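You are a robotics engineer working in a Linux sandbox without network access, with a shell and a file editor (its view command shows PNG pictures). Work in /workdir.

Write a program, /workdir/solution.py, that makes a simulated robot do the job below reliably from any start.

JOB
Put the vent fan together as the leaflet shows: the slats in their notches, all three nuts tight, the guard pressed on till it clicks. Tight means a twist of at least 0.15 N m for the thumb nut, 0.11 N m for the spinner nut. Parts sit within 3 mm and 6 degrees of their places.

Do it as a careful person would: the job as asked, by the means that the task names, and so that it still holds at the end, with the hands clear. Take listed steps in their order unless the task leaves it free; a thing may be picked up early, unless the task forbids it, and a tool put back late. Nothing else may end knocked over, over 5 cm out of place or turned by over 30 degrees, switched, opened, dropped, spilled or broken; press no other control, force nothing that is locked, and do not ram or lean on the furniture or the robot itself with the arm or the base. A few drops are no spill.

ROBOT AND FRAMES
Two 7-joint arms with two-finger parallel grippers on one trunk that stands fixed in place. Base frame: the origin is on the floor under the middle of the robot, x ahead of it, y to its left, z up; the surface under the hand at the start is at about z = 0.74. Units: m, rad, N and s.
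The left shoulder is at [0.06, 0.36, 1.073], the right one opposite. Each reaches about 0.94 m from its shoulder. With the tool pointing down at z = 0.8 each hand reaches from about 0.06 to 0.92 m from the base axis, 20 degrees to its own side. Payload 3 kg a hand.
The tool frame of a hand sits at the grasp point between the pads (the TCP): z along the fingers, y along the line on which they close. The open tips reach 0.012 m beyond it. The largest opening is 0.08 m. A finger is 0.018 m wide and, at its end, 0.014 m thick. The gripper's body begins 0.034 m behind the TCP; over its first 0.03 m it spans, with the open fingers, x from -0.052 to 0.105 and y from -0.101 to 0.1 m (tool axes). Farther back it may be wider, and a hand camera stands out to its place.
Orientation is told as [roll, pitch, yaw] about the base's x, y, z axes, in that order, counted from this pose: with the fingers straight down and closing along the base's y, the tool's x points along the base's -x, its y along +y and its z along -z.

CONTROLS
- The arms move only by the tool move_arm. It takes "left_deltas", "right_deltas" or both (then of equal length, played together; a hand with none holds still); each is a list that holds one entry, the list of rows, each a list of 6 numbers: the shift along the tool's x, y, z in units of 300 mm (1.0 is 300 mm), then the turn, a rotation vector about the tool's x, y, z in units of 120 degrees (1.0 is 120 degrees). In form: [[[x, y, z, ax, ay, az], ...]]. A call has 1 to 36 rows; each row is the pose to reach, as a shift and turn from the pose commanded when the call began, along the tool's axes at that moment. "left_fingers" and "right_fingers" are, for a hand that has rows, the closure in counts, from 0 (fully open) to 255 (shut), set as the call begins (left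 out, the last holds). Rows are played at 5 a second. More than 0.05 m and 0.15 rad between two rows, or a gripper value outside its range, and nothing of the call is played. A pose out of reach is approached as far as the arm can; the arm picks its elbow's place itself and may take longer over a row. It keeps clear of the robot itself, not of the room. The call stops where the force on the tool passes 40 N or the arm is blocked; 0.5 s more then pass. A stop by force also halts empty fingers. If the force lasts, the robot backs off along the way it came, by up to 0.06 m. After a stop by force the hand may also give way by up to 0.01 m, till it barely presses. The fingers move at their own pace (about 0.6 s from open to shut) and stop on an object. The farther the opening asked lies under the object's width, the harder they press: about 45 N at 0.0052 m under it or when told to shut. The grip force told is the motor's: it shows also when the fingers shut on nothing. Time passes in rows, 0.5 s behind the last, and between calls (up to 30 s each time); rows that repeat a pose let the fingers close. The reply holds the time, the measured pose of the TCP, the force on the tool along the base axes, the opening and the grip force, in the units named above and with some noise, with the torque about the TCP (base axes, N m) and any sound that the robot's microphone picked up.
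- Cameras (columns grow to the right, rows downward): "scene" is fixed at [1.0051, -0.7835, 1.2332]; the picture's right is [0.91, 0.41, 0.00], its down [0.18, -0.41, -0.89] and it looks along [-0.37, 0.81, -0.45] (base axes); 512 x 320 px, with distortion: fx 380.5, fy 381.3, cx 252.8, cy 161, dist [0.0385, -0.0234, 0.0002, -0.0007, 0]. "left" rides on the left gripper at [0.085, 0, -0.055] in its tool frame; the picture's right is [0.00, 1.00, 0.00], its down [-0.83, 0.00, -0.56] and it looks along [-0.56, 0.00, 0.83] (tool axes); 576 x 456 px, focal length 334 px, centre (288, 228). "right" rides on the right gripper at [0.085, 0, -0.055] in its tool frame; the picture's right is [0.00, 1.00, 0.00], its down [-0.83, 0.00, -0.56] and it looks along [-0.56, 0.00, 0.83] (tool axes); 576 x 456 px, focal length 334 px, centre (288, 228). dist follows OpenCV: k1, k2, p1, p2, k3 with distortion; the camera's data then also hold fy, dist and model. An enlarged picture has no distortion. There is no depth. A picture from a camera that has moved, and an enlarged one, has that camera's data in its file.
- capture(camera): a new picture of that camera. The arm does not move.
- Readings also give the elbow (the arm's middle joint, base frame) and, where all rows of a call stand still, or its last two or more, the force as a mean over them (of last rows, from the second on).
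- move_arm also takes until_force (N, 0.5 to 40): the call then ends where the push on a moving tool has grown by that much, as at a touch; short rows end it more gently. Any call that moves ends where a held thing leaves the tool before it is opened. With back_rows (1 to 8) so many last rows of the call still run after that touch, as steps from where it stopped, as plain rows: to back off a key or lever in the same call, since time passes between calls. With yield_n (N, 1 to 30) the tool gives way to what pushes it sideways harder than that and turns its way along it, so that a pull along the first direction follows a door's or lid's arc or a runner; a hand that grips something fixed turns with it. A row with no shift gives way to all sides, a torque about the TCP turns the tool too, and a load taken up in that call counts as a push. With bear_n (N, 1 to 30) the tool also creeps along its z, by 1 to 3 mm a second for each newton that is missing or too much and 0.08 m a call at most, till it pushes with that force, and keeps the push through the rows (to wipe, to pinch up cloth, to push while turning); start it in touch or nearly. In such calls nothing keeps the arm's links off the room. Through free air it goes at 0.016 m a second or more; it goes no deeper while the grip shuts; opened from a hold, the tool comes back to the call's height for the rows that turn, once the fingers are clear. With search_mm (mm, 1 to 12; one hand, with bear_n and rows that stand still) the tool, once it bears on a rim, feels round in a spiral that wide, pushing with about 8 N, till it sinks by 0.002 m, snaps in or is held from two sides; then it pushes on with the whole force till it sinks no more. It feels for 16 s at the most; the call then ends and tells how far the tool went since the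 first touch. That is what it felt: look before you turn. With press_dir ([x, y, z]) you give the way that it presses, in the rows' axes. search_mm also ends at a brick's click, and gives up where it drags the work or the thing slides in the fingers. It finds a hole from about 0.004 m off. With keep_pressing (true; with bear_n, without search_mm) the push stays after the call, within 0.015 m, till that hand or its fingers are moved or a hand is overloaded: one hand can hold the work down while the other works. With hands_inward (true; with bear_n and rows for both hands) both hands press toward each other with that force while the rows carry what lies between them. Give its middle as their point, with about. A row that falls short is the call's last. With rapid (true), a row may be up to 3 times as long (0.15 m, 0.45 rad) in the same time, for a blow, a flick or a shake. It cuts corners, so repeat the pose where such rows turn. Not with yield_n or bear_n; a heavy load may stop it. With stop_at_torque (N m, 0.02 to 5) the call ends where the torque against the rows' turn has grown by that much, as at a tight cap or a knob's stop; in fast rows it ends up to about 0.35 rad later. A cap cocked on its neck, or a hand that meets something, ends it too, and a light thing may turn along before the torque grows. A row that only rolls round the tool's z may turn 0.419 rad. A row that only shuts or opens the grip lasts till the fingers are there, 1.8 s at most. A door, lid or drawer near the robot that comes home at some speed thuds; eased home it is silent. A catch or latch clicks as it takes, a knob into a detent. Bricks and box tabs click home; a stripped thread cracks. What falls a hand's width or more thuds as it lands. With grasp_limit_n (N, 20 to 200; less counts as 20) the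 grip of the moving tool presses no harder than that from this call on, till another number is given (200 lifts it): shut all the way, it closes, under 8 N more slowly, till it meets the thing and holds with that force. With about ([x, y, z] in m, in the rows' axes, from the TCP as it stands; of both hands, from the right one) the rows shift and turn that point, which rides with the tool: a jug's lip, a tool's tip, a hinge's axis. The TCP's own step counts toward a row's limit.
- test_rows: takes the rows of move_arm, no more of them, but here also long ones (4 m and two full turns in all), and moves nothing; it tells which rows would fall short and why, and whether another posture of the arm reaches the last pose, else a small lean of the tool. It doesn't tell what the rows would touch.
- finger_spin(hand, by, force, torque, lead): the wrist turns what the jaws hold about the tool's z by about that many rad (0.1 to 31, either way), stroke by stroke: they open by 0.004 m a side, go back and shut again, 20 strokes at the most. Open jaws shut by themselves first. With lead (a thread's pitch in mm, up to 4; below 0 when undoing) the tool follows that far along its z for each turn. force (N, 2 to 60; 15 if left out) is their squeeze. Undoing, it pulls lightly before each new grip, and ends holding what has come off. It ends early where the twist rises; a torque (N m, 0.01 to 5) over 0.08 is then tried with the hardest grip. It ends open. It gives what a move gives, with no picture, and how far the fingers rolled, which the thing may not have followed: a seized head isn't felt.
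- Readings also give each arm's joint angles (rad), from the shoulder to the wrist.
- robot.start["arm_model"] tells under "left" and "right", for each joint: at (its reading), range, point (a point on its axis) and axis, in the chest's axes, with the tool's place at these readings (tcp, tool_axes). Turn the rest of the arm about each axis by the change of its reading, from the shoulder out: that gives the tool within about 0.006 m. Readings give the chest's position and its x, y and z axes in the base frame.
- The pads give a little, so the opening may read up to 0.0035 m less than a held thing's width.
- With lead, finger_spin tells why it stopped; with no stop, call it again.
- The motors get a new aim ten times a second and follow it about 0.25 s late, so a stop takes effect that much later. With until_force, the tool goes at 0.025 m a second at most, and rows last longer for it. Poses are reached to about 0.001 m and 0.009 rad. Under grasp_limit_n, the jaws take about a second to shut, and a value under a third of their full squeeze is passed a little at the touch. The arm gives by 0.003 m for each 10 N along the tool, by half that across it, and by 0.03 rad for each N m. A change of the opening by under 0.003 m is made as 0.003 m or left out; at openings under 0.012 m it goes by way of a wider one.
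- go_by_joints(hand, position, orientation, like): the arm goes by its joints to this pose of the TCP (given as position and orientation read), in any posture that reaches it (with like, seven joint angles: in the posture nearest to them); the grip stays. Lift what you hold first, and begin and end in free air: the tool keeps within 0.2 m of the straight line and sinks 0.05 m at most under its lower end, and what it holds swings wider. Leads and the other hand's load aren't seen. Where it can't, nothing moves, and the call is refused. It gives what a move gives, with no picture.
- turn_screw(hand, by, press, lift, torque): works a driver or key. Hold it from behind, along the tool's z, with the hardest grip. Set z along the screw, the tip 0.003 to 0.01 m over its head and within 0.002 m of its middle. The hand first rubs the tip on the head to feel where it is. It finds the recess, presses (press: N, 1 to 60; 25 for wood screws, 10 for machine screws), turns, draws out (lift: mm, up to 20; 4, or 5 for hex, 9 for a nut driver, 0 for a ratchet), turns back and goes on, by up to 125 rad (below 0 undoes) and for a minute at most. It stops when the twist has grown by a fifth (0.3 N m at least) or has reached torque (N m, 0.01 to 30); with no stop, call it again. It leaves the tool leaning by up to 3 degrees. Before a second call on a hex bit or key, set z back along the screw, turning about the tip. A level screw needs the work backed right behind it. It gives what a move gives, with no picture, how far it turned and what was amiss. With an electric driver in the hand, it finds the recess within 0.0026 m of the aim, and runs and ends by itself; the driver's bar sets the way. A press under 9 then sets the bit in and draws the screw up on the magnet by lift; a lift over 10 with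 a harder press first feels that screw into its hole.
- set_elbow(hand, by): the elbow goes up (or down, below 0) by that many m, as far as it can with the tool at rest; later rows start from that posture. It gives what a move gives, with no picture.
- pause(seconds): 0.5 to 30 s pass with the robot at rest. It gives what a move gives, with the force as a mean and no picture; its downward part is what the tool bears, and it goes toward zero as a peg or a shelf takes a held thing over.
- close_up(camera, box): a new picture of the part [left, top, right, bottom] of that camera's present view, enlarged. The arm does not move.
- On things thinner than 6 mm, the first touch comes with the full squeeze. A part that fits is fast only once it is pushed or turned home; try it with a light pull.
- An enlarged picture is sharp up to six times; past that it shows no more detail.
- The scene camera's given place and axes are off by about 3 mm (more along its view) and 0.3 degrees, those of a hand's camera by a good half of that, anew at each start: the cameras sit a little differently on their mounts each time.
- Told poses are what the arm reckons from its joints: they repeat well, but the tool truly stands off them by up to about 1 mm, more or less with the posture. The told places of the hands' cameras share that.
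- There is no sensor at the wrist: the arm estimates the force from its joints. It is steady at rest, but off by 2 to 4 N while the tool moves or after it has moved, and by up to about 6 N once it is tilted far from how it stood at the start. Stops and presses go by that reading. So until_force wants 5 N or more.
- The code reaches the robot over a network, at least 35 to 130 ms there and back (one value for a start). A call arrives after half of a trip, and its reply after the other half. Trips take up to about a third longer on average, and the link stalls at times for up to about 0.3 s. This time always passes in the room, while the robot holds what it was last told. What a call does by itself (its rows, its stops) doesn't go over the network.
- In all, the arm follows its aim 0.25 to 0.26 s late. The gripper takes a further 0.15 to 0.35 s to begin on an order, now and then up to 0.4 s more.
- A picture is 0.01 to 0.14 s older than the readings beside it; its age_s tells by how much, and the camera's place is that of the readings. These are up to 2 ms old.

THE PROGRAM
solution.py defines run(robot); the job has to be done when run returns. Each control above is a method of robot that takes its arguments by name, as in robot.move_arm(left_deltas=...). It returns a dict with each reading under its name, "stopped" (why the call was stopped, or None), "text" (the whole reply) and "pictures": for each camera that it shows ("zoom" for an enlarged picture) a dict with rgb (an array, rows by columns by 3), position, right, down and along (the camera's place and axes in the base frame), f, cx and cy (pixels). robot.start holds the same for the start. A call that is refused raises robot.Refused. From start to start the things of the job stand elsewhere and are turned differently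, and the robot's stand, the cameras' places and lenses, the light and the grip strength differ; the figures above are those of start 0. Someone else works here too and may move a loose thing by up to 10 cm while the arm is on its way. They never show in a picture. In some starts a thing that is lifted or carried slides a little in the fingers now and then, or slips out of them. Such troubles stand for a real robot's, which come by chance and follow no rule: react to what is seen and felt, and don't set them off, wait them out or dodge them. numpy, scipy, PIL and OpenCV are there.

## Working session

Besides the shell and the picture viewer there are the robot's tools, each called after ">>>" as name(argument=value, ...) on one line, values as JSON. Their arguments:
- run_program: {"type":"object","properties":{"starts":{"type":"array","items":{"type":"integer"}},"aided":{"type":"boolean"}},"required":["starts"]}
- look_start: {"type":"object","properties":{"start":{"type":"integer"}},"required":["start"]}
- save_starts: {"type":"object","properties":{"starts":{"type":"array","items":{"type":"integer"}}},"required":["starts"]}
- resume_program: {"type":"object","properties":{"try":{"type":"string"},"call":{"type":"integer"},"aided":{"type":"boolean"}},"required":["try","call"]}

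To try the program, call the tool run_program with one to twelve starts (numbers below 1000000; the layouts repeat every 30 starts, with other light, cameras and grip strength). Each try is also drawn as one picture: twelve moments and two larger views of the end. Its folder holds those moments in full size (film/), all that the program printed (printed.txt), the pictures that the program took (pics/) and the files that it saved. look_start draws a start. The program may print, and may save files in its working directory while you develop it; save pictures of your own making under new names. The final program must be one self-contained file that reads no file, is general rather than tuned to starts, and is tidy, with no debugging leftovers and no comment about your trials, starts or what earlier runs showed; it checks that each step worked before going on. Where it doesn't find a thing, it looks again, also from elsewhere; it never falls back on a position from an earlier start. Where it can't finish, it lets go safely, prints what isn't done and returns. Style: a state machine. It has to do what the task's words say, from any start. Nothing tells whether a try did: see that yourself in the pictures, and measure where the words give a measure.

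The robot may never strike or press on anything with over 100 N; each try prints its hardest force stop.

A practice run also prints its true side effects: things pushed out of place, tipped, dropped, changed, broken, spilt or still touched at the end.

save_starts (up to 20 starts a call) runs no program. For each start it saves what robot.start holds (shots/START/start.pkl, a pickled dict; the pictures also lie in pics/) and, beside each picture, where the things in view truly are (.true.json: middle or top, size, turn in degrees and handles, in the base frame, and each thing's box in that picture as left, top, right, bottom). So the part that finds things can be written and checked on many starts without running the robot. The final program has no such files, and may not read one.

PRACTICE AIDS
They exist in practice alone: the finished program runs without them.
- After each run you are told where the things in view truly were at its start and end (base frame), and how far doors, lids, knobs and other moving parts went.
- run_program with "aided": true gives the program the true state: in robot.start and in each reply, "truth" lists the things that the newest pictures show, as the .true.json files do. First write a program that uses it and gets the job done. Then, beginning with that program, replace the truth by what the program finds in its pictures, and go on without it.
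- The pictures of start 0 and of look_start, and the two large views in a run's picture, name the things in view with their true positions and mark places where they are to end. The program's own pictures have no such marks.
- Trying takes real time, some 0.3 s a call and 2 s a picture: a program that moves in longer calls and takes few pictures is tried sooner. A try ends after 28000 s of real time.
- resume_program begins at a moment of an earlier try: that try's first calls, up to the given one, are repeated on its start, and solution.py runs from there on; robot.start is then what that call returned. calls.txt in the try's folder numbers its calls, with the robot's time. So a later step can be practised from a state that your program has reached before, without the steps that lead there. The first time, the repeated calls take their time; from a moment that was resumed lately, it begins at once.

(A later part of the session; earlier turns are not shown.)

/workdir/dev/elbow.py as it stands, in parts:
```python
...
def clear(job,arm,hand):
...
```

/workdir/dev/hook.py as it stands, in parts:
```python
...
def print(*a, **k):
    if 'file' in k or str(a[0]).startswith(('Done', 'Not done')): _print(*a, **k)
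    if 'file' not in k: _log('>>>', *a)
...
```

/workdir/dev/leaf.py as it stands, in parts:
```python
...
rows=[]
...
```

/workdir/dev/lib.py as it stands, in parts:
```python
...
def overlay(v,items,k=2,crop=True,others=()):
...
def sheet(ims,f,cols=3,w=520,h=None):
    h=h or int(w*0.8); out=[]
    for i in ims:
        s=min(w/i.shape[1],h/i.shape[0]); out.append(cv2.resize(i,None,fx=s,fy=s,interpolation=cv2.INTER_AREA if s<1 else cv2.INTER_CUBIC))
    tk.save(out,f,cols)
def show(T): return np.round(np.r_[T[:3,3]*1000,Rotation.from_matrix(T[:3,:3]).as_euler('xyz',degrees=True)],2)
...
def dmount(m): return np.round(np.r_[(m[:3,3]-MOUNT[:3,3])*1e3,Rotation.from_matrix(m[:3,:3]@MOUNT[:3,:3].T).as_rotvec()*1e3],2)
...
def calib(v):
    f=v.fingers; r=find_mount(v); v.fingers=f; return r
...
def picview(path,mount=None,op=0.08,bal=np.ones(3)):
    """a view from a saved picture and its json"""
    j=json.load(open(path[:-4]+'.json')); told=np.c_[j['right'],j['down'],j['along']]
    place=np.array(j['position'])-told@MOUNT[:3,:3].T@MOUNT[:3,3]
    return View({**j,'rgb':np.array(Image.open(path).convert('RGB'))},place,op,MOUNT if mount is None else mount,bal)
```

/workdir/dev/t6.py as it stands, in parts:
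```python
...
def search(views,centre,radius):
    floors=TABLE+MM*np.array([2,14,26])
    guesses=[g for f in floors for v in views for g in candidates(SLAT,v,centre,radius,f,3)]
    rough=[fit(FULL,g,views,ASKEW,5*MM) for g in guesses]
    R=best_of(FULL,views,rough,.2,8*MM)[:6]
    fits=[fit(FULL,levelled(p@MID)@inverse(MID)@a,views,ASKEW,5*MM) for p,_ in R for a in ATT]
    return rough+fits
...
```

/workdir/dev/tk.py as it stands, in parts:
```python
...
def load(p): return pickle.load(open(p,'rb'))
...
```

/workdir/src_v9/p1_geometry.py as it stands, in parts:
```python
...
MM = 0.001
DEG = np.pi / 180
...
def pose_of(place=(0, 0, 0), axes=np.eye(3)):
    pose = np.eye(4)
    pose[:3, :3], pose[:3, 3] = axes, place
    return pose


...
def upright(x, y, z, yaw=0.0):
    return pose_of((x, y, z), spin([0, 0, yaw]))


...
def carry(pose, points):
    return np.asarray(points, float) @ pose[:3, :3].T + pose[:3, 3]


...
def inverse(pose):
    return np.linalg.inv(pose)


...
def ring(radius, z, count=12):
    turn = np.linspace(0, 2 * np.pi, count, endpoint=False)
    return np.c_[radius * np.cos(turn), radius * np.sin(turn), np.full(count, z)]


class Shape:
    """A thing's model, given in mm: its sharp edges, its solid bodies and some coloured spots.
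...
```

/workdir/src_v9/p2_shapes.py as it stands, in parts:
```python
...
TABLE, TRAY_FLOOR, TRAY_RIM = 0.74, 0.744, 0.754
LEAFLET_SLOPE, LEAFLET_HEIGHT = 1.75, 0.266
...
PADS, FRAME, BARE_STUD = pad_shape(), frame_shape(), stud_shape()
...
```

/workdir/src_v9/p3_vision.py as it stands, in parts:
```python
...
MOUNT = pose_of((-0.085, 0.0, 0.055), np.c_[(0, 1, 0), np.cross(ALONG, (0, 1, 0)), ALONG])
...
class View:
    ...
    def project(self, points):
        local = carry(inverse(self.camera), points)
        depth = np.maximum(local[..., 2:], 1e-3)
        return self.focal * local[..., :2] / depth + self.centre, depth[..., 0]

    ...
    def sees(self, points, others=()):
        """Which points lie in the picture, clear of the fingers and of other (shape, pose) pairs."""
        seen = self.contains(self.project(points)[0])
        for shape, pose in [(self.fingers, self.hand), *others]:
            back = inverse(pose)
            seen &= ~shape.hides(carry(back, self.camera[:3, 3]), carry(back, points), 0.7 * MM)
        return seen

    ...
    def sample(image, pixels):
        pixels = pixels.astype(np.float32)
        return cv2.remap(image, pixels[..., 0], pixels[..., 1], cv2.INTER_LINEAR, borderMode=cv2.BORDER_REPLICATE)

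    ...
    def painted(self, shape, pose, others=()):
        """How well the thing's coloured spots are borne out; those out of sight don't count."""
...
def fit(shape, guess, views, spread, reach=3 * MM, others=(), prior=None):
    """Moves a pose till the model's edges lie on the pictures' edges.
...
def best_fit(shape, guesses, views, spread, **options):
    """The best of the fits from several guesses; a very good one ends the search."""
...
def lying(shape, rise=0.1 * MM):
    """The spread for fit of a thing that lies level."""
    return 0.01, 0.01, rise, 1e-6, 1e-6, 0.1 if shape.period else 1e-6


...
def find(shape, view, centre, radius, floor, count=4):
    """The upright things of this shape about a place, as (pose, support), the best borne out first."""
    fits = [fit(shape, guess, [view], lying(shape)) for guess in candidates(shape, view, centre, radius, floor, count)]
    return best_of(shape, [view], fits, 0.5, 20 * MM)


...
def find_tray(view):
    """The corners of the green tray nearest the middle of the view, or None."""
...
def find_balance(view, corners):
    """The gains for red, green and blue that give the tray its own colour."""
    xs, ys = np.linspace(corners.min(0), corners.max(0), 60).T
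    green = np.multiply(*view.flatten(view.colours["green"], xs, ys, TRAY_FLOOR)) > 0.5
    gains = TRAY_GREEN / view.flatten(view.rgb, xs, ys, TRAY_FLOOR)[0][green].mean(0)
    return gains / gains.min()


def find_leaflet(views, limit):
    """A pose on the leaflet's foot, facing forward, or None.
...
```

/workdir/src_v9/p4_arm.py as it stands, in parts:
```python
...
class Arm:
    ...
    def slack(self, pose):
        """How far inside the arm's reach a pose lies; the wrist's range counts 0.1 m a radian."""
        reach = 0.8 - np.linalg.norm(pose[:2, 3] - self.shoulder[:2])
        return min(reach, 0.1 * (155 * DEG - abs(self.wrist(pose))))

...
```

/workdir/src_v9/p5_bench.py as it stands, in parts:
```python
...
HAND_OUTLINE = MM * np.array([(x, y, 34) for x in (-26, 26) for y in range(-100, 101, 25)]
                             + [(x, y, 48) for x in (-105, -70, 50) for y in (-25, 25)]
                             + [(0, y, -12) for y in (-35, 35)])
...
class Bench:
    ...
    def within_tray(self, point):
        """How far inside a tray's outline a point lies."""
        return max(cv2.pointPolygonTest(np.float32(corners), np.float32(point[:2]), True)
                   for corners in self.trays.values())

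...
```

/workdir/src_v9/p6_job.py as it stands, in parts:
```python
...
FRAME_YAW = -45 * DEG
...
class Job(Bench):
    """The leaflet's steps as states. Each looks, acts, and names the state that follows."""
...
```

View /workdir/pics/m23.png

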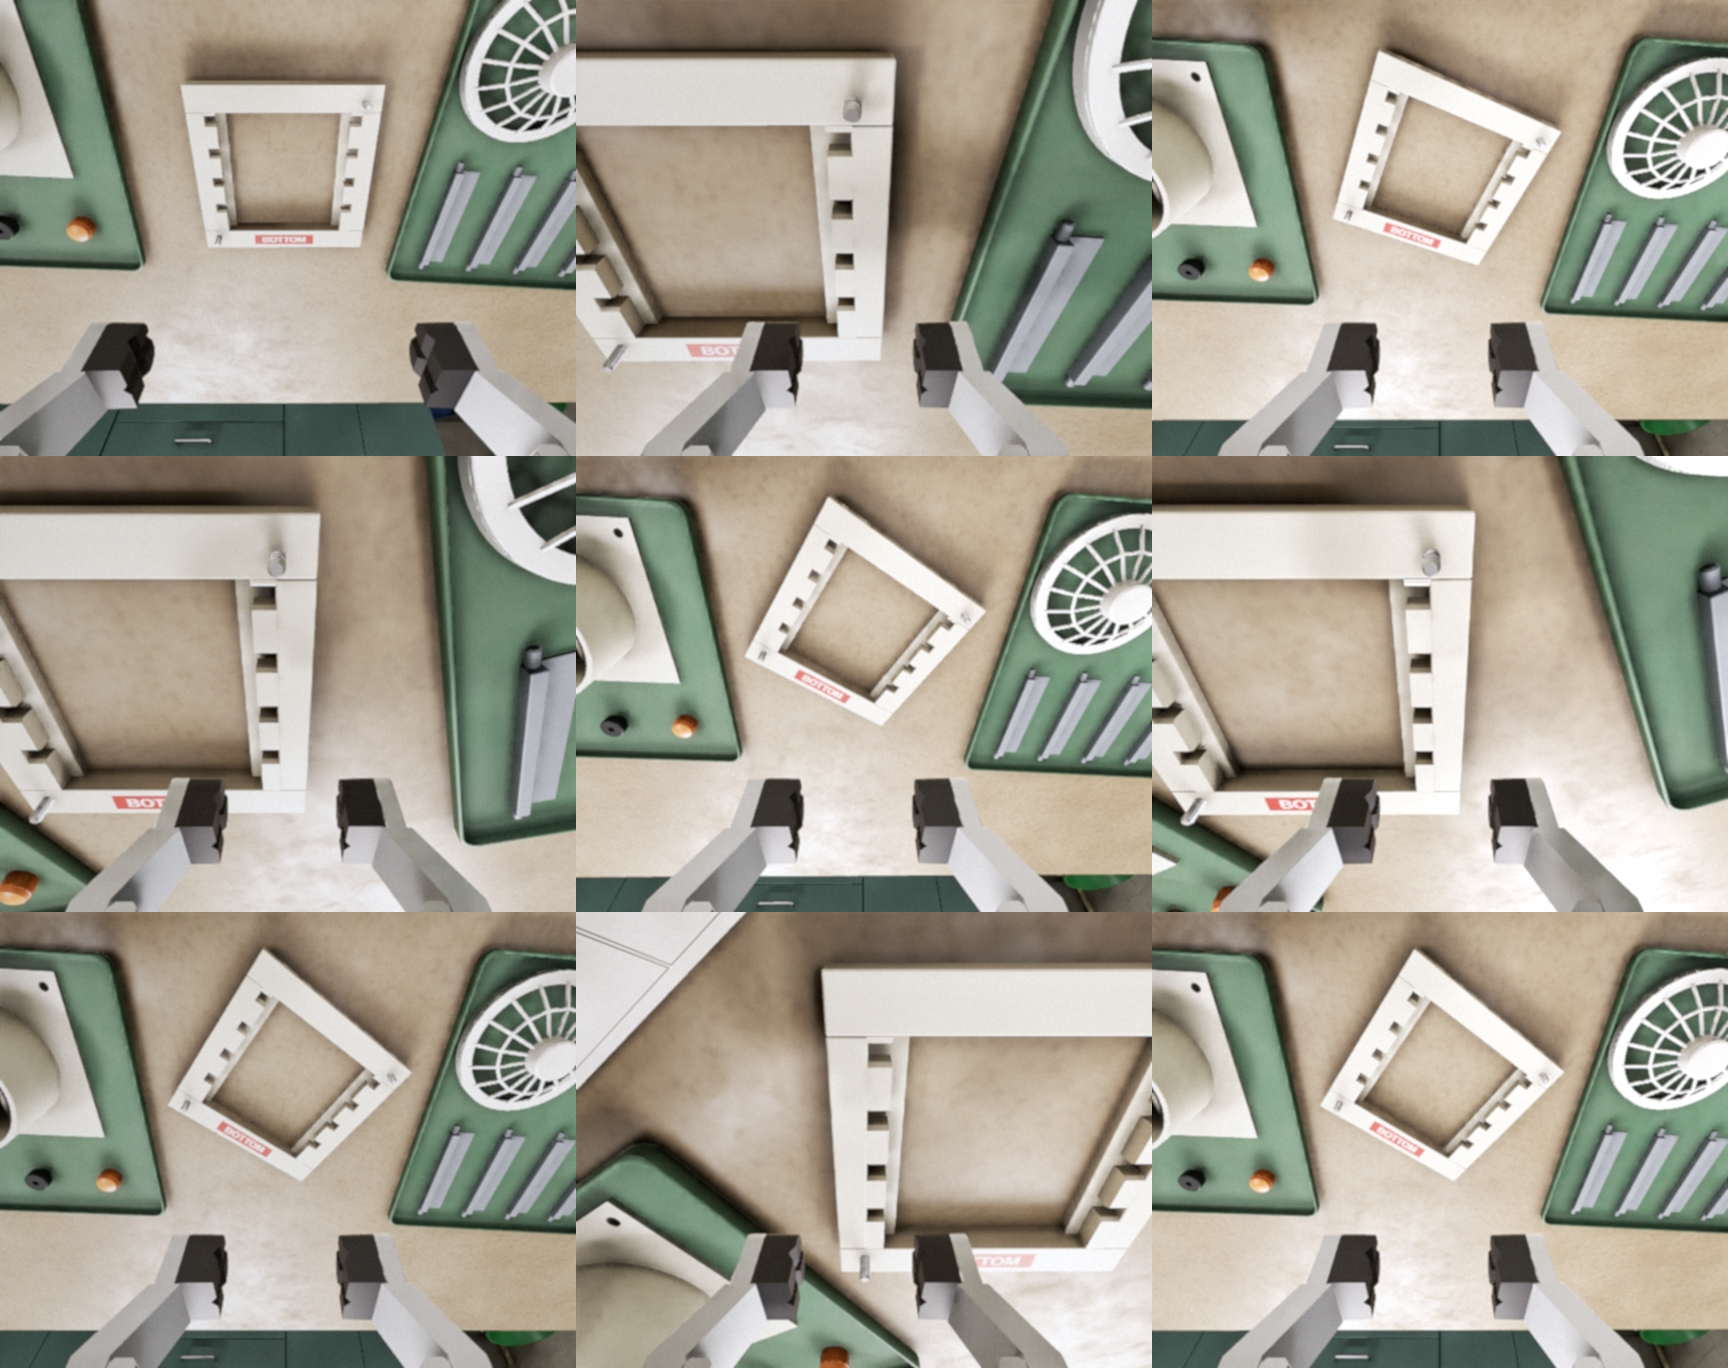

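```bash
cd /workdir && cat dev/elbow.py | head -40; cat dev/feedchk.py | head -40; cat > dev/m23.py <<'EOF'
exec(open('/workdir/dev/lib.py').read())
for _f in sorted(glob.glob('/workdir/src/p[456]*.py')): exec(compile(open(_f).read(),_f,'exec'))
d='/workdir/runs/049_start23/pics/'
m,q=calib(picview(d+'006_left.png')); print(dmount(m),q)
v=picview(d+'007_left.png',m); tray=find_tray(v); bal=find_balance(v,tray); print(bal)
v=picview(d+'050_left.png',m,0.034,bal)
T,q=find(FRAME,v,(0.7,-0.09),0.1,TABLE)[0]; print(show(T),q)
v=picview(d+'052_left.png',m,0.034,bal)
guesses = [pose_of(shift) @ T for shift in np.r_[[(0, 0, 0)], ring(4 * MM, 0, 6)]]
top,s=best_fit(FRAME,guesses,[v],lying(FRAME,1*MM)); print(show(top),s,v.painted(FRAME,top))
for colour,spots in FRAME.spots:
    p=carry(top,spots); seen=v.sees(p); print(colour,seen.astype(int),v.sample(v.colours[colour],v.project(p)[0][None]).round(2))
sheet([overlay(v,[(FRAME,top)],crop=False)],'/workdir/pics/m23.png',cols=1,w=1000)
EOF
python dev/m23.py
```

```text
import re,glob,pickle,sys
exec(open('/workdir/dev/lib.py').read())
for _f in sorted(glob.glob('/workdir/src/p[456]*.py')): exec(compile(open(_f).read(),_f,'exec'))
class R:
    start=pickle.load(open('/workdir/shots/0/start.pkl','rb'))
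def setup(run):
    job=Job(R); vs=[runview(run,3),runview(run,6)]
    job.trays={'left':find_tray(runview(run,2)),'right':find_tray(runview(run,5))}
    job.leaflet=find_leaflet(vs,min(t[:,0].min() for t in job.trays.values()))
    low, high = job.trays["right"][:, 1].max(), job.trays["left"][:, 1].min()
    line = carry(job.leaflet, [(0.133, y, 0) for y in np.arange(low, high, MM)])
    x, y, _ = min(line, key=lambda point: job.within_tray(point + (0, 4 * MM, 0)))
    job.spot=upright(x,y,TABLE,FRAME_YAW)
    L=open(f'/workdir/runs/{run}/log.txt').read()
    m=re.search(r'fit FRAME v=\[7\] (\S+) (\S+) (\S+) \S+ \S+ (\S+)',L)
    job.work=upright(float(m[1])*MM,float(m[2])*MM,float(m[3])*MM,float(m[4])*DEG)
    return job,L
def clear(job,arm,hand):
    over = carry(inverse(job.leaflet), arm.joints_for(hand)) - LEAFLET_HEIGHT * np.array([-1 / LEAFLET_SLOPE, 0, 1])
    d=np.hypot(over[:, 0], over[:, 2]); return d.min()-JOINT_RADIUS, over[d.argmin(),1]
if __name__=='__main__':
    print(Job(R).left.joints_for(Job(R).left.pose)[[0,-1]], R.start['left_elbow'])
    for run in sys.argv[1:]:
        job,L=setup(run); worst=[]
        for l in L.split('\n'):
            m=re.match(r'#(\d+) move_a ([LR]) .*? p=(\[.*?\]) o=(\[.*?\])',l)
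            if m:
                arm=job.left if m[2]=='L' else job.right
                c,y=clear(job,arm,posed(np.array(eval(m[3]))*MM,np.array(eval(m[4]))*DEG))
                worst.append((round(c*1e3),round(y*1e3),m[2],m[3],'LEANT' if 'leant' in l else ''))
        class Stop(Exception): pass
        def trav(t,o=None): print('   new grip',show(t)[[0,1,5]],'room',round(job.room(job.left,raised(t,-0.06))*1e3)); raise Stop
        job.left.travel=trav; job.park=lambda a:None
        m=re.search(r'== slide_frame\n.*? p=(\[.*?\]) o=(\[.*?\])',L)
        seen=[];out=[]
        for w in sorted(worst):
            p=np.array(eval(w[3]))
            if all(np.linalg.norm(p-q)>40 for q in seen) and w[0]<25: seen.append(p); out.append(w)
        print(run,'old grip',m and (m[1],eval(m[2])[2]),out[:4])
        try: job.slide_frame()
exec(open('/workdir/dev/elbow.py').read().split("if __name__")[0])
# clearance of the carried slat to stud, guard and wheel, and the arm's room, along the feed
for run in sys.argv[1:]:
    job,L=setup(run); job.work=job.spot.copy(); arm=job.left
    slats=[upright(float(a)*MM,float(b)*MM,TRAY_FLOOR,float(c)*DEG) for a,b,c in re.findall(r'\[(\S+) (\S+) 744\.\d \S+ \S+ (\S+) q=(?:1|0\.9)',re.search(r'find SLAT.*',L)[0])][:4]
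    g=re.search(r'fit GUARD v=\[\d+\] (\S+) (\S+)',L); guard=np.array([float(g[1]),float(g[2])])*MM
    slats.sort(key=lambda p:apart(p,job.work)); out=[]
    for k,(home,x) in enumerate(zip(slats,NOTCHES)):
        job.fellows=slats[k+1:]; job.home=home
        grip=job.choose_grip(arm,SLAT_PART,home,[job.notch(x)]); job.load=Load(SLAT_PART,inverse(grip)); arm.aim=home@grip
        P=[]
        arm.follow=lambda poses,o=None:P.extend(poses)
        job.feed(arm,x)
        pts=MM*np.array([(a,b,0) for a in np.linspace(-55,55,23) for b in (-4,22)]+[(-64,0,0),(64,0,0)])
        S=np.array([carry(h@job.load.pose,pts) for h in P]).reshape(-1,3)
        stud=min(np.linalg.norm(S[:,:2]-job.stud(s)[:2,3],axis=1).min() for s in (-1,1))-2.5*MM
        out.append((round(grip[0,3]*1e3),'room',round(min(job.room(arm,h) for h in P)*1e3),'stud',round(stud*1e3),'guard',round((np.linalg.norm(S[:,:2]-guard,axis=1).min()-0.06)*1e3)))
    print(run,*[' '.join(map(str,o)) for o in out],sep=' | ')
[ 0.36  1.89 -0.21  0.6   0.77 -0.26] 0.9999999999999998
[1.         1.03597348 1.0103443 ]
[704.78 -90.25 739.88   0.     0.   -36.53] 0.8674993115691789
[705.52 -89.69 740.22  -0.     0.   -36.42] 0.9445513325886822 0.046416804
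white [1 0 1 0 1 0 1 1 1] [[1.   1.   1.   1.   1.   0.92 1.   1.   1.  ]]
red [0 0 1 1 1 0 0 1 1 1 0 0 1 1 1] [[0.   0.   0.   0.   0.06 0.   0.   0.05 0.   0.16 0.   0.   0.1  0.   0.05]]
```

```bash
cd /workdir && cat dev/margins.py; cat dev/lay.py | head -30; ls shots | tr '\n' ' '; cat > dev/m23b.py <<'EOF'
exec(open('/workdir/dev/elbow.py').read().split("if __name__")[0])
d='/workdir/runs/049_start23/pics/'
job=Job(R); vs=[]
for side,a,b in (('left','006','007'),('right','009','010')):
    m,q=calib(picview(d+f'{a}_{side}.png')); v=picview(d+f'{b}_{side}.png',m); job.trays[side]=find_tray(v); vs.append(picview(d+f'{b}_{side}.png',m,0.08,find_balance(v,job.trays[side])))
job.leaflet=find_leaflet(vs,min(t[:,0].min() for t in job.trays.values())); print(show(job.leaflet))
low, high = job.trays["right"][:, 1].max(), job.trays["left"][:, 1].min()
line = carry(job.leaflet, [(0.133, y, 0) for y in np.arange(low, high, MM)])
x, y, _ = min(line, key=lambda point: job.within_tray(point + (0, 4 * MM, 0)))
job.spot=upright(x,y,TABLE,FRAME_YAW); print(show(job.spot))
arm=job.left
bars = ((69.3, 0, np.pi / 2), (-10, 68, 0), (-10, -68, 0))
grips = [upright(x * MM, y * MM, 21 * MM, yaw + half) for x, y, yaw in bars for half in (0, np.pi)]
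for w in (upright(.76,-.08,.74,0),upright(x,y,.74,0),upright(x,y,.74,-22*DEG),job.spot):
    print(show(w))
    for g in grips:
        hand=w@g; points = carry(hand, HAND_OUTLINE); ahead = carry(inverse(job.leaflet), points)
        print('   ',show(g)[[0,1,5]],'slack',round(arm.slack(hand)*1e3,1),'leaf',round((ahead[:, 0] + ahead[:, 2] / LEAFLET_SLOPE).min()*1e3,1),'elbow',np.round(np.array(clear(job,arm,hand))*1e3,1))
EOF
python dev/m23b.py
```

```text
import re,glob,sys,collections,numpy as np
D=collections.defaultdict(list)
for f in sorted(sum((glob.glob(f'/workdir/runs/{r}_start*/log.txt') for r in sys.argv[1:]),[])):
    L=open(f).read().split('\n'); state=''; lastmove=''; groups=[]; tag=f.split('/')[-2]
    for l in L:
        if l.startswith('== '): state=l[3:]
        elif l.startswith('#') and 'PIC' in l:
            g=re.search(r' g=(\S+)',lastmove); z=re.search(r'p=\[.*?, .*?, (.*?)\]',lastmove)
            kind=('grip' if 'fingers\': 255' in lastmove else 'held') if g and float(g[1])>10 else ('high' if z and float(z[1])>970 else 'near' if 'until' in lastmove else 'far')
            groups.append((state,kind,collections.defaultdict(list)))
        elif l.startswith('#'): lastmove=l
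        elif l.startswith('   fit') and groups:
            m=re.match(r'   fit (\w+) v=(\[.*?\]) .* q=(\S+)',l)
            if ',' not in m[2]: groups[-1][2][m[1]].append(float(m[3]))
    for state,kind,G in groups:
        for sh,q in G.items():
            if sh=='SLAT' and kind=='high': D[sh,kind,''].extend((x,tag) for x in q)
            else: D[sh,kind,state if sh in('WHEEL','SPINNER','NUT','HOUSING','BASE') and kind in('high','held') else ''].append((max(q),tag))
for k in sorted(D):
    q=np.array([x for x,_ in D[k]])
    print(f'{" ".join(k):28s} n={len(q):3d}', ' '.join(f'{c:3d}' for c in np.histogram(q,[0,.3,.4,.5,.55,.6,.65,.7,.75,.8,.85,.9,1.01])[0]))
print(' '*34,' '.join(f'{x:>3}' for x in '0 .3 .4 .5 .55 .6 .65 .7 .75 .8 .85 .9'.split()))
import json,glob,numpy as np,cv2
ims=[]
for s in range(15):
    th={}
    for f in glob.glob(f'shots/{s}/pics/*.true.json'):
        for t in json.load(open(f))['things']: th[(t['name'],tuple(t['centre']))]=t
    im=np.full((330,400,3),255,np.uint8)
    P=lambda x,y:(int(200-y*330),int(325-x*330))
    for t in th.values():
        c=np.array(t['centre'][:2]);a=np.radians(t['yaw']);R=np.array([[np.cos(a),-np.sin(a)],[np.sin(a),np.cos(a)]])
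        pts=[P(*(c+R@(np.array(k)*t['size'][:2])/2)) for k in((1,1),(1,-1),(-1,-1),(-1,1))]
        cv2.polylines(im,[np.array(pts)],True,(200,0,0) if 'frame' in t['name'] else (0,120,0) if 'tray' in t['name'] else (0,0,0),1)
        if 'frame' in t['name']:
            u=np.array([np.cos(a-np.pi/2),np.sin(a-np.pi/2)]);v=np.array([-u[1],u[0]])
            for k in(1,-1): cv2.circle(im,P(*(c+k*0.066*(u-v))),2,(200,0,0),-1)
            cv2.line(im,P(*(c+.07*u+.03*v)),P(*(c+.07*u-.03*v)),(255,0,0),3)
    for y in(.36,-.36): cv2.circle(im,P(.06,y),int(.8*330),(0,0,255),1)
    cv2.putText(im,str(s),(5,20),0,.7,(0,0,0))
    ims.append(im)
    print(s,[(t['name'][:12],t['centre'][:2],t['yaw']) for t in th.values() if any(k in t['name'] for k in('frame','tray','leaflet'))],len(th))
import sys;sys.path.insert(0,'dev');import tk
tk.save(ims,'pics/lay.png',4)
0 1 10 11 12 13 14 2 3 30 31 32 33 34 35 36 37 38 39 4 40 41 42 43 44 5 6 60 61 62 63 64 7 8 9 [573.     0.   740.     0.     0.    -0.57]
[705.1  -90.26 740.     0.     0.   -45.  ]
[760. -80. 740.   0.   0.   0.]
    [69.3  0.  90. ] slack -86.2 leaf 188.3 elbow [-44.4 174.4]
    [ 69.3   0.  -90. ] slack -86.2 leaf 188.3 elbow [-44.4 174.4]
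    [-10.  68.   0.] slack 16.1 leaf 111.3 elbow [ 31.3 203.1]
    [-10.  68. 180.] slack 16.1 leaf 166.3 elbow [ 31.3 203.1]
    [-10. -68.   0.] slack -56.8 leaf 112.7 elbow [-10.4 147.8]
    [-10. -68. 180.] slack -56.8 leaf 167.7 elbow [-10.4 147.8]
[705.1  -90.26 740.     0.     0.     0.  ]
    [69.3  0.  90. ] slack -44.5 leaf 133.5 elbow [-18.7 172.6]
    [ 69.3   0.  -90. ] slack -44.5 leaf 133.5 elbow [-18.7 172.6]
    [-10.  68.   0.] slack 58.7 leaf 56.5 elbow [ 95.4 195.8]
    [-10.  68. 180.] slack 58.7 leaf 111.5 elbow [ 95.4 195.8]
    [-10. -68.   0.] slack -19.7 leaf 57.9 elbow [ 15.4 146.3]
    [-10. -68. 180.] slack -19.7 leaf 112.9 elbow [ 15.4 146.3]
[705.1  -90.26 740.     0.     0.   -22.  ]
    [69.3  0.  90. ] slack -54.4 leaf 126.4 elbow [-17.8 161.2]
    [ 69.3   0.  -90. ] slack -54.4 leaf 126.4 elbow [-17.8 161.2]
    [-10.  68.   0.] slack 35.6 leaf 81.1 elbow [ 65.1 196.6]
    [-10.  68. 180.] slack 35.6 leaf 119.2 elbow [ 65.1 196.6]
    [-10. -68.   0.] slack 4.9 leaf 31.4 elbow [ 37.4 147.8]
    [-10. -68. 180.] slack 4.9 leaf 69.5 elbow [ 37.4 147.8]
[705.1  -90.26 740.     0.     0.   -45.  ]
    [69.3  0.  90. ] slack -55.0 leaf 124.3 elbow [-11.9 151.5]
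    [ 69.3   0.  -90. ] slack -55.0 leaf 124.3 elbow [-11.9 151.5]
    [-10.  68.   0.] slack 8.3 leaf 116.3 elbow [ 18.5 194.5]
    [-10.  68. 180.] slack 8.3 leaf 116.3 elbow [ 18.5 194.5]
    [-10. -68.   0.] slack 32.3 leaf 21.1 elbow [ 76.5 -74.9]
    [-10. -68. 180.] slack 25.8 leaf 21.1 elbow [ 76.5 -74.9]
```

```bash
cd /workdir && python dev/margins.py 042 043 044 045 046 047 048; cat dev/dig.py; cat dev/ed.py; nproc
```

```text
BASE far                     n= 45   0   0   0   0   0   0   0   0   0   0   1  44
BASE held guard              n= 40   0   0   0   0   0   0   0   0   0   0   1  39
BASE high block              n= 85   0   0   0   0   0   0   0   0   5   6  27  47
BASE high finish             n= 40   0   0   0   0   0   2   0   0   2   5   4  27
BASE high guard              n= 42   0   0   0   0   0   0   0   0   0   4   9  29
BASE high housing            n= 50   0   0   0   0   0   0   1   0   1   4   8  36
BASE high spinner            n= 90   0   0   0   0   0   0   0   0   2   5  18  65
BASE high thumb_nut          n=154   0   0   0   0   0   0   0   1   1   8  31 113
BASE high wheel              n= 86   0   0   0   0   0   0   0   0   1   6  24  55
CAPPED high                  n= 40   0   0   0   0   0   0   0   0   0   0  13  27
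FRAME far                    n= 56   0   0   0   0   0   0   0   0   0   0   1  55
FRAME held                   n=200   0   0   0   0   0   1   0   1   1   8  41 148
FRAME high                   n=600   0   0   0   0   0   0   0   0   0   0   0 600
GUARD far                    n= 43   0   0   0   0   0   0   0   0   1   4  30   8
GUARD grip                   n= 41   0   0   0   0   0   0   0   0   2   5  33   1
GUARD held                   n= 40   0   0   0   0   0   0   0   0  13  24   3   0
GUARD near                   n= 43   1   0   0   0   0   0   0   0   2   9  31   0
HOLES high                   n= 62   0   1   2   1   1   3   5   4   4   3   3  35
HOUSING far                  n= 70   0   0   0   0   0   0   1   1   3   8  11  46
HOUSING grip                 n= 62   0   0   0   0   0   1   1   1   9  22  18  10
HOUSING held housing         n= 54   0   0   0   0   0   0   0   0   0   0  10  44
HOUSING held spinner         n= 40   0   0   0   0   0   0   1   3   2   8  11  15
HOUSING held wheel           n= 41   0   0   0   0   0   1   1   2   5  13  19   0
HOUSING high housing         n= 50   0   0   0   0   0   0   0   0   0   0   1  49
HOUSING near                 n= 70   0   0   0   0   0   0   0   0   2   0   7  61
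NUT far                      n=109   0   3   1   1   0   0   1   1   5  11  18  68
NUT grip                     n= 91   0   0   0   0   0   0   0   0   4  15  34  38
NUT held thumb_nut           n=174   0   0   0   0   0   0   0   0   0   0   5 169
NUT high block               n= 85   0   0   0   0   0   0   0   0   0   0   8  77
NUT high thumb_nut           n=109  45  55   1   0   0   0   0   0   0   0   0   8
NUT near                     n=104   2   0   0   1   0   0   2   2   1   9  27  60
PADS high                    n=104   0   0   0   0   0   0   0   0   0   0   0 104
SLAT far                     n=225   0   0   1   0   0   0   0   0   0   4  13 207
SLAT grip                    n=212   0   0   0   0   2   1   6  17  33  46  51  56
SLAT held                    n=206   0   0   0   0   0   0   0   0   0  42  47 117
SLAT high                    n=1328  26 113 145 112  84  49  19   2   0   0  18 760
SLAT near                    n=224   7   0   0   0   0   0   5  22  39  56  45  50
SPINNER far                  n= 52   4   0   0   0   0   1   2   2   1   8  29   5
SPINNER grip                 n= 42   0   0   0   0   0   0   0   0   0   1   1  40
SPINNER held spinner         n= 40   0   0   0   0   0   0   0   0   0   0   3  37
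SPINNER high spinner         n= 90  33  16   1   0   0   0   0   2   6  18  14   0
SPINNER near                 n= 48   0   0   0   1   3   1   0   0   0   1   4  38
TUBE far                     n= 45   0   0   0   0   0   0   0   1   2   7   5  30
TUBE high                    n=507   0   0   0   0   0   0   0   0   0   2   1 504
WHEEL far                    n= 47   0   0   0   0   0   0   0   0   0   0   1  46
WHEEL grip                   n= 44   0   0   1   0   0   0   1   2   6   7  12  15
WHEEL held wheel             n= 41   0   0   0   0   0   0   0   0   1   1  30   9
WHEEL high wheel             n= 86   1  12  26   4   1   1   0   0   0   4  12  25
WHEEL near                   n= 47   0   0   1   0   0   0   0   0   1   6  14  25
                                     0  .3  .4  .5 .55  .6 .65  .7 .75  .8 .85  .9
import sys,re,glob,itertools
for d in sorted(glob.glob(f'/workdir/runs/{sys.argv[1]}_start*'),key=lambda s:int(s.split('start')[-1])):
    if len(sys.argv)>2 and d.split('start')[-1] not in sys.argv[2:]: continue
    L=open(d+'/log.txt').read().split('\n'); out=[]; last={}; call=''
    names={'slat':'louvre slat','housing':'motor housing','guard':'finger guard'}
    for i,l in enumerate(L):
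        if l.startswith('#'): call=l.split()[0]
        if l.startswith('DROPPED'):
            m=re.match(r'DROPPED (.*) (\d+) (\d+)',l); nm=names.get(m[1],m[1])
            hand=[x for x in L[:i] if x.startswith('#') and ' p=' in x][-1]; p=[float(x)/1000 for x in re.search(r'p=\[([^]]*)\]',hand)[1].split(',')]
            c=[x for x in L[max(0,i-14):i] if 'TRUTH' in x and nm in x]
            c=[x for x in c if sum((a-float(b))**2 for a,b in zip(p[:2],re.search(r'\[([^]]*)\]',x)[1].split(',')))<0.09**2]
            out.append(f'\n  {call} DROP {m[1]} {m[2]}/{m[3]} '+(re.sub(r'.*TRUTH [a-z ]*','',c[-1]).replace('0.','.') if c else '?'))
        elif l.startswith('>>>') and not l.endswith(': drop'):
            t=l[4:].replace('the fingers ','').replace(' the ',' ').replace('retrieve:','R:').replace('something at ','')
            t=re.sub(r'stopped in row \d+ \(\w+ hand\): ','',t); out.append(t[:64].split(';')[0])
        elif 'Traceback' in l: out.append('CRASH')
    print(d.split('/')[-1],' | '.join(f'{k}'+(f' x{n}' if (n:=len(list(g)))>1 else '') for k,g in itertools.groupby(out))[:int(1500)])
def sub(p,pairs):
    p='/workdir/src/'+p; s=open(p).read()
    for a,b in pairs:
        assert s.count(a)==1,(p,a,s.count(a)); s=s.replace(a,b)
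    open(p,'w').write(s)
def between(p,a,b,new):
    p='/workdir/src/'+p; s=open(p).read(); i=s.index(a); j=s.index(b,i) if b else len(s)
    open(p,'w').write(s[:i]+new+s[j:])
2
```

>>> save_starts(starts=[300,301,302,303,304,305,306,307,308,309,310,311,312,313,314,315,316,317,318,319])

```text
shots/300: start.pkl, pics/000_scene.true.json, pics/000_right.true.json, pics/000_left.true.json
shots/301: start.pkl, pics/000_scene.true.json, pics/000_right.true.json, pics/000_left.true.json
shots/302: start.pkl, pics/000_scene.true.json, pics/000_right.true.json, pics/000_left.true.json
shots/303: start.pkl, pics/000_scene.true.json, pics/000_right.true.json, pics/000_left.true.json
shots/304: start.pkl, pics/000_scene.true.json, pics/000_right.true.json, pics/000_left.true.json
shots/305: start.pkl, pics/000_scene.true.json, pics/000_right.true.json, pics/000_left.true.json
shots/306: start.pkl, pics/000_scene.true.json, pics/000_right.true.json, pics/000_left.true.json
shots/307: start.pkl, pics/000_scene.true.json, pics/000_right.true.json, pics/000_left.true.json
shots/308: start.pkl, pics/000_scene.true.json, pics/000_right.true.json, pics/000_left.true.json
shots/309: start.pkl, pics/000_scene.true.json, pics/000_right.true.json, pics/000_left.true.json
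shots/310: start.pkl, pics/000_scene.true.json, pics/000_right.true.json, pics/000_left.true.json
shots/311: start.pkl, pics/000_scene.true.json, pics/000_right.true.json, pics/000_left.true.json
shots/312: start.pkl, pics/000_scene.true.json, pics/000_right.true.json, pics/000_left.true.json
shots/313: start.pkl, pics/000_scene.true.json, pics/000_right.true.json, pics/000_left.true.json
shots/314: start.pkl, pics/000_scene.true.json, pics/000_right.true.json, pics/000_left.true.json
shots/315: start.pkl, pics/000_scene.true.json, pics/000_right.true.json, pics/000_left.true.json
shots/316: start.pkl, pics/000_scene.true.json, pics/000_right.true.json, pics/000_left.true.json
shots/317: start.pkl, pics/000_scene.true.json, pics/000_right.true.json, pics/000_left.true.json
shots/318: start.pkl, pics/000_scene.true.json, pics/000_right.true.json, pics/000_left.true.json
shots/319: start.pkl, pics/000_scene.true.json, pics/000_right.true.json, pics/000_left.true.json
```

```bash
cd /workdir && cat > dev/mnt.py <<'EOF'
exec(open('/workdir/dev/lib.py').read())
import time,itertools,re
files={}
for f in glob.glob('/workdir/shots/*/pics/000_[lr]*t.png')+glob.glob('/workdir/runs/*/pics/000_[lr]*t.png'):
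    s=re.search(r'(\d+)/pics',f)[1]
    if 'runs' in f and not glob.glob(f[:-4]+'.json'): continue
    if 'runs' in f and int(f.split('/')[3][:3])<42: continue
    files.setdefault((int(s),f.split('_')[-1][:-4]),f)
grid=list(itertools.product((-5,-2.5,0,2.5,5),(-5,-2.5,0,2.5,5),(-7,-3.5,0,3.5,7)))
out={}
t=time.time()
for k,f in sorted(files.items()):
    v=picview(f); v.fingers=Shape(1)
    fits=[fit(PADS, v.hand @ pose_of(MOUNT[:3,:3]@np.array(g)*MM), [v], [3 * MM] * 3 + [0.0025] * 3, prior=v.hand) for g in grid]
    out[k]=np.array([np.r_[q,MOUNT[:3,:3].T@(inverse(v.hand)@T)[:3,3]*1e3,dmount(inverse(T)@v.camera)] for T,q in fits])
print((time.time()-t)/len(files),len(files))
pickle.dump((grid,out),open('/workdir/dev/mnt.pkl','wb'))
EOF
timeout 570 python dev/mnt.py
```

```text
0.9545720868406042 226
```

```bash
cd /workdir && cat > dev/mnt2.py <<'EOF'
import pickle,numpy as np
np.set_printoptions(suppress=True,linewidth=200,precision=2)
grid,out=pickle.load(open('/workdir/dev/mnt.pkl','rb')); grid=np.array(grid)
B=[];rows=[]
for k,a in out.items():
    b=a[a[:,0].argmax()]; same=np.linalg.norm(a[:,1:4]-b[1:4],axis=1)<0.7
    rows.append((b[0],a[~same,0].max(),same.sum(),k,b[1:4])); B.append(b)
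B=np.array(B); print('std',B[:,1:].std(0),'mean',B[:,1:].mean(0),'max',np.abs(B[:,1:]).max(0))
for r in sorted(rows,key=lambda r:r[0])[:8]: print(r)
print()
for r in sorted(rows,key=lambda r:r[1]-r[0])[-8:]: print(r)
print()
for r in sorted(rows,key=lambda r:r[2])[:8]: print(r)
print(out[22,'right'][out[22,'right'][:,0].argmax()])
EOF
python dev/mnt2.py
```

```text
std [1.07 0.99 1.95 1.44 1.07 1.64 1.29 0.42 0.87] mean [ 0.15 -0.25  0.78 -0.21 -0.15  0.82 -0.03  0.32  0.11] max [3.35 2.7  6.16 4.59 3.35 4.7  3.86 1.43 2.53]
(np.float64(0.8449320770952959), np.float64(0.7846459238335135), np.int64(10), (35, 'left'), array([-0.16, -1.59,  0.62]))
(np.float64(0.8928720085446653), np.float64(0.8468350916518241), np.int64(7), (103, 'right'), array([ 0.77, -0.68, -2.1 ]))
(np.float64(0.9167595107187727), np.float64(0.6600880201996108), np.int64(13), (130, 'left'), array([1.24, 0.45, 3.45]))
(np.float64(0.9405976250936863), np.float64(0.8986961416021971), np.int64(12), (12, 'right'), array([-0.22, -1.38, -2.72]))
(np.float64(0.9405976250936864), np.float64(0.9042753750350025), np.int64(7), (121, 'right'), array([ 1.86, -0.27,  1.74]))
(np.float64(0.9643900140286938), np.float64(0.8655847089421427), np.int64(13), (109, 'left'), array([-0.39,  0.19,  1.77]))
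(np.float64(0.976270106421316), np.float64(0.8840282667557579), np.int64(8), (25, 'left'), array([ 0.62, -0.63, -2.95]))
(np.float64(0.976270106421316), np.float64(0.7967391455914803), np.int64(9), (28, 'left'), array([-0.83,  0.11,  1.14]))

(np.float64(0.9999999999999998), np.float64(0.9817238638897268), np.int64(6), (35, 'right'), array([ 1.17, -1.  , -0.8 ]))
(np.float64(0.9999999999999998), np.float64(0.9817238638897268), np.int64(8), (155, 'right'), array([ 0.92, -1.44,  0.5 ]))
(np.float64(0.9999999999999998), np.float64(0.9817238638897268), np.int64(8), (309, 'left'), array([-1.87, -1.73, -0.17]))
(np.float64(0.9999999999999998), np.float64(0.9908988822616397), np.int64(7), (308, 'left'), array([ 1.68, -1.6 , -2.49]))
(np.float64(0.9999999999999998), np.float64(0.9908988822616399), np.int64(17), (318, 'right'), array([-2.36, -0.7 ,  2.5 ]))
(np.float64(0.9999999999999998), np.float64(0.9954585516405006), np.int64(7), (10, 'right'), array([ 0.38,  0.15, -0.98]))
(np.float64(0.9881399804544221), np.float64(0.9836116905464408), np.int64(13), (126, 'left'), array([ 0.38, -1.08, -1.  ]))
(np.float64(0.9881399804544221), np.float64(0.9836116905464408), np.int64(8), (131, 'right'), array([1.12, 1.32, 0.87]))

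(np.float64(0.9999999999999998), np.float64(0.879577433209795), np.int64(5), (9, 'left'), array([0.33, 1.25, 0.05]))
(np.float64(0.9999999999999998), np.float64(0.9489982309356731), np.int64(5), (129, 'left'), array([-0.66, -2.  ,  1.88]))
(np.float64(0.9999999999999998), np.float64(0.776118377879553), np.int64(6), (2, 'left'), array([-0.95,  1.11,  6.16]))
(np.float64(0.9999999999999998), np.float64(0.9535090123234712), np.int64(6), (3, 'left'), array([-1.21, -1.38, -0.39]))
(np.float64(0.9999999999999998), np.float64(0.8393685811377389), np.int64(6), (8, 'right'), array([-1.03, -1.3 , -0.31]))
(np.float64(0.9999999999999998), np.float64(0.9817238638897265), np.int64(6), (9, 'right'), array([-0.14, -0.54, -2.03]))
(np.float64(0.9999999999999998), np.float64(0.9298416501769787), np.int64(6), (26, 'right'), array([ 0.8 , -0.93, -1.26]))
(np.float64(0.9999999999999998), np.float64(0.9817238638897268), np.int64(6), (35, 'right'), array([ 1.17, -1.  , -0.8 ]))
[ 0.99 -3.35 -0.62  3.89 -1.64  3.35  3.62 -1.06  0.65  0.74]
```

```bash
cd /workdir && cat >> dev/mnt2.py <<'EOF'
print('---')
n=0
for k,a in out.items():
    b=a[a[:,0].argmax()]; d=np.linalg.norm(a[:,1:4]-b[1:4],axis=1); alt=(d>0.5)&(a[:,0]>b[0]-0.04)
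    if alt.any():
        n+=1; c=a[alt][a[alt][:,0].argmax()]; print(k,b[:4],'alt',c[0].round(2),c[1:4]-b[1:4],(d<0.5).sum(),(np.linalg.norm(a[:,1:4]-c[1:4],axis=1)<0.5).sum())
print(n)
EOF
python dev/mnt2.py | sed -n '/---/,$p' | head -60
```

```text
---
(0, 'right') [ 1.   -1.43 -0.39  0.18] alt 0.96 [0.33 0.24 0.55] 14 1
(5, 'left') [ 1.   -0.56 -1.45  0.76] alt 0.97 [-1.28  0.86  2.08] 7 1
(5, 'right') [ 1.    0.9  -0.48 -0.29] alt 0.97 [-0.38  0.27  0.64] 8 1
(6, 'left') [ 1.   -0.92 -1.29  1.86] alt 0.96 [0.39 0.27 0.69] 13 1
(7, 'left') [ 1.  -1.2  0.8  2.1] alt 0.96 [-0.46  0.33  0.76] 7 1
(9, 'right') [ 1.   -0.14 -0.54 -2.03] alt 0.98 [-0.67  0.47  1.09] 6 1
(10, 'right') [ 1.    0.38  0.15 -0.98] alt 1.0 [-1.07  0.73  1.75] 7 2
(12, 'left') [ 1.   -0.74 -0.01  1.35] alt 0.97 [0.45 0.32 0.76] 7 2
(20, 'right') [ 1.    0.9  -1.52  0.61] alt 0.98 [0.42 0.29 0.66] 13 1
(26, 'left') [ 1.    0.52 -0.05  1.04] alt 0.98 [0.41 0.28 0.69] 10 2
(27, 'left') [ 1.   -0.38  1.58 -0.78] alt 0.96 [0.42 0.32 0.69] 13 1
(29, 'left') [ 1.   -0.25  0.36  2.69] alt 0.97 [-0.49  0.34  0.8 ] 11 3
(32, 'left') [ 1.    1.03 -0.36 -1.77] alt 0.96 [-0.41 -0.27 -0.64] 19 1
(32, 'right') [ 1.    1.71  0.42 -0.74] alt 0.97 [0.43 0.3  0.69] 12 3
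(33, 'right') [1.   0.65 0.76 2.34] alt 0.98 [0.43 0.31 0.7 ] 14 1
(35, 'right') [ 1.    1.17 -1.   -0.8 ] alt 0.98 [1.03 0.69 1.62] 6 1
(40, 'right') [ 0.99  1.2  -1.26  0.54] alt 0.95 [-0.51  0.33  0.85] 8 4
(62, 'right') [1.   0.1  2.23 4.57] alt 0.98 [0.82 0.6  1.37] 7 1
(72, 'left') [ 1.   -0.04 -0.1   2.25] alt 0.98 [0.41 0.29 0.68] 9 2
(94, 'right') [ 1.   -0.46  0.03  4.56] alt 0.96 [0.41 0.3  0.72] 9 1
(109, 'right') [ 0.99  1.19 -1.16 -1.72] alt 0.96 [0.42 0.28 0.65] 8 1
(121, 'right') [ 0.94  1.86 -0.27  1.74] alt 0.9 [-1.44  1.01  2.52] 7 1
(126, 'left') [ 0.99  0.38 -1.08 -1.  ] alt 0.98 [-0.39 -0.26 -0.62] 12 1
(131, 'right') [0.99 1.12 1.32 0.87] alt 0.98 [0.45 0.33 0.72] 8 3
(134, 'left') [ 1.    0.16  1.14 -0.28] alt 0.97 [-0.42  0.31  0.68] 16 1
(151, 'left') [ 1.    0.74 -1.51  0.29] alt 0.96 [0.34 0.22 0.54] 13 1
(155, 'right') [ 1.    0.92 -1.44  0.5 ] alt 0.98 [0.85 0.57 1.35] 8 1
(156, 'left') [ 1.    1.13 -1.6   3.26] alt 0.97 [0.46 0.3  0.75] 8 1
(162, 'right') [ 1.    2.22 -0.66  1.18] alt 0.98 [0.42 0.28 0.65] 11 2
(201, 'left') [1.   0.54 0.18 1.73] alt 0.97 [0.42 0.3  0.68] 6 2
(305, 'right') [ 1.   -0.84 -0.32 -0.52] alt 0.97 [-0.41  0.27  0.66] 6 3
(306, 'left') [ 0.98 -0.35 -1.24  1.18] alt 0.95 [0.52 0.35 0.88] 10 1
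(307, 'right') [ 1.   -0.04 -0.48 -0.8 ] alt 0.97 [0.5  0.34 0.82] 15 2
(308, 'left') [ 1.    1.68 -1.6  -2.49] alt 0.99 [-0.44  0.32  0.7 ] 7 2
(309, 'left') [ 1.   -1.87 -1.73 -0.17] alt 0.98 [0.4  0.27 0.7 ] 8 2
(310, 'left') [ 0.99  1.1  -0.42  3.27] alt 0.96 [-0.43  0.3   0.73] 12 3
(318, 'right') [ 1.   -2.36 -0.7   2.5 ] alt 0.99 [0.42 0.32 0.72] 17 2
37
```

```bash
cd /workdir && sed -e 's/out\[k\]=np.array(\[np.r_\[q,\(.*\)\] for T,q in fits\])/out[k]=np.array([np.r_[q,\1,(lambda e:e["weight"].mean() if e else 0)(v.edges(PADS,T,0.4*MM))] for T,q in fits])/' -i dev/mnt.py && grep -n "out\[k\]" dev/mnt.py && timeout 570 python dev/mnt.py && cat > dev/mnt2.py <<'EOF'
import pickle,numpy as np
np.set_printoptions(suppress=True,linewidth=200,precision=2)
grid,out=pickle.load(open('/workdir/dev/mnt.pkl','rb')); grid=np.array(grid)
rows=[]
for k,a in out.items():
    b=a[a[:,-1].argmax()]; d=np.linalg.norm(a[:,1:4]-b[1:4],axis=1); same=d<0.5
    c=a[a[:,0].argmax()]
    rows.append((b[-1],a[~same,-1].max(),b[0],np.linalg.norm(c[1:4]-b[1:4]),same.sum(),k[0]))
r=np.array(rows)
print(r[np.argsort(r[:,0])][:8]);print(r[np.argsort(r[:,0]-r[:,1])][:8]);print(r[np.argsort(-r[:,3])][:5]);print(r[np.argsort(-r[:,1])][:5])
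EOF
python dev/mnt2.py
```

```text
15:    out[k]=np.array([np.r_[q,MOUNT[:3,:3].T@(inverse(v.hand)@T)[:3,3]*1e3,dmount(inverse(T)@v.camera),(lambda e:e["weight"].mean() if e else 0)(v.edges(PADS,T,0.4*MM))] for T,q in fits])
1.030474053019971 226
[[  0.77   0.69   0.84   0.    10.    35.  ]
 [  0.8    0.73   1.     0.    17.   170.  ]
 [  0.81   0.61   0.99   0.    13.    22.  ]
 [  0.83   0.57   0.99   0.     8.   157.  ]
 [  0.84   0.59   0.99   0.     7.   121.  ]
 [  0.84   0.62   0.99   0.     6.    50.  ]
 [  0.84   0.6    0.99   0.01  14.   162.  ]
 [  0.85   0.62   0.99   0.     8.   152.  ]]
[[  0.8    0.73   1.     0.    17.   170.  ]
 [  0.77   0.69   0.84   0.    10.    35.  ]
 [  0.94   0.83   1.     0.    13.   151.  ]
 [  0.91   0.78   1.     0.    19.    32.  ]
 [  0.89   0.76   0.99   0.    12.   126.  ]
 [  0.86   0.73   1.     0.    10.   151.  ]
 [  0.87   0.73   0.92   0.06  10.   130.  ]
 [  0.88   0.73   1.     0.     9.   138.  ]]
[[  0.87   0.73   0.92   0.06  10.   130.  ]
 [  0.86   0.64   0.99   0.03  13.    46.  ]
 [  0.86   0.63   0.99   0.02  10.    63.  ]
 [  0.91   0.69   1.     0.02   7.    10.  ]
 [  0.87   0.65   1.     0.02  14.    41.  ]]
[[  0.94   0.83   1.     0.    13.   151.  ]
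 [  0.94   0.78   1.     0.     6.   139.  ]
 [  0.91   0.78   1.     0.    19.    32.  ]
 [  0.95   0.78   1.     0.     7.     3.  ]
 [  0.94   0.77   1.     0.    14.     0.  ]]
```

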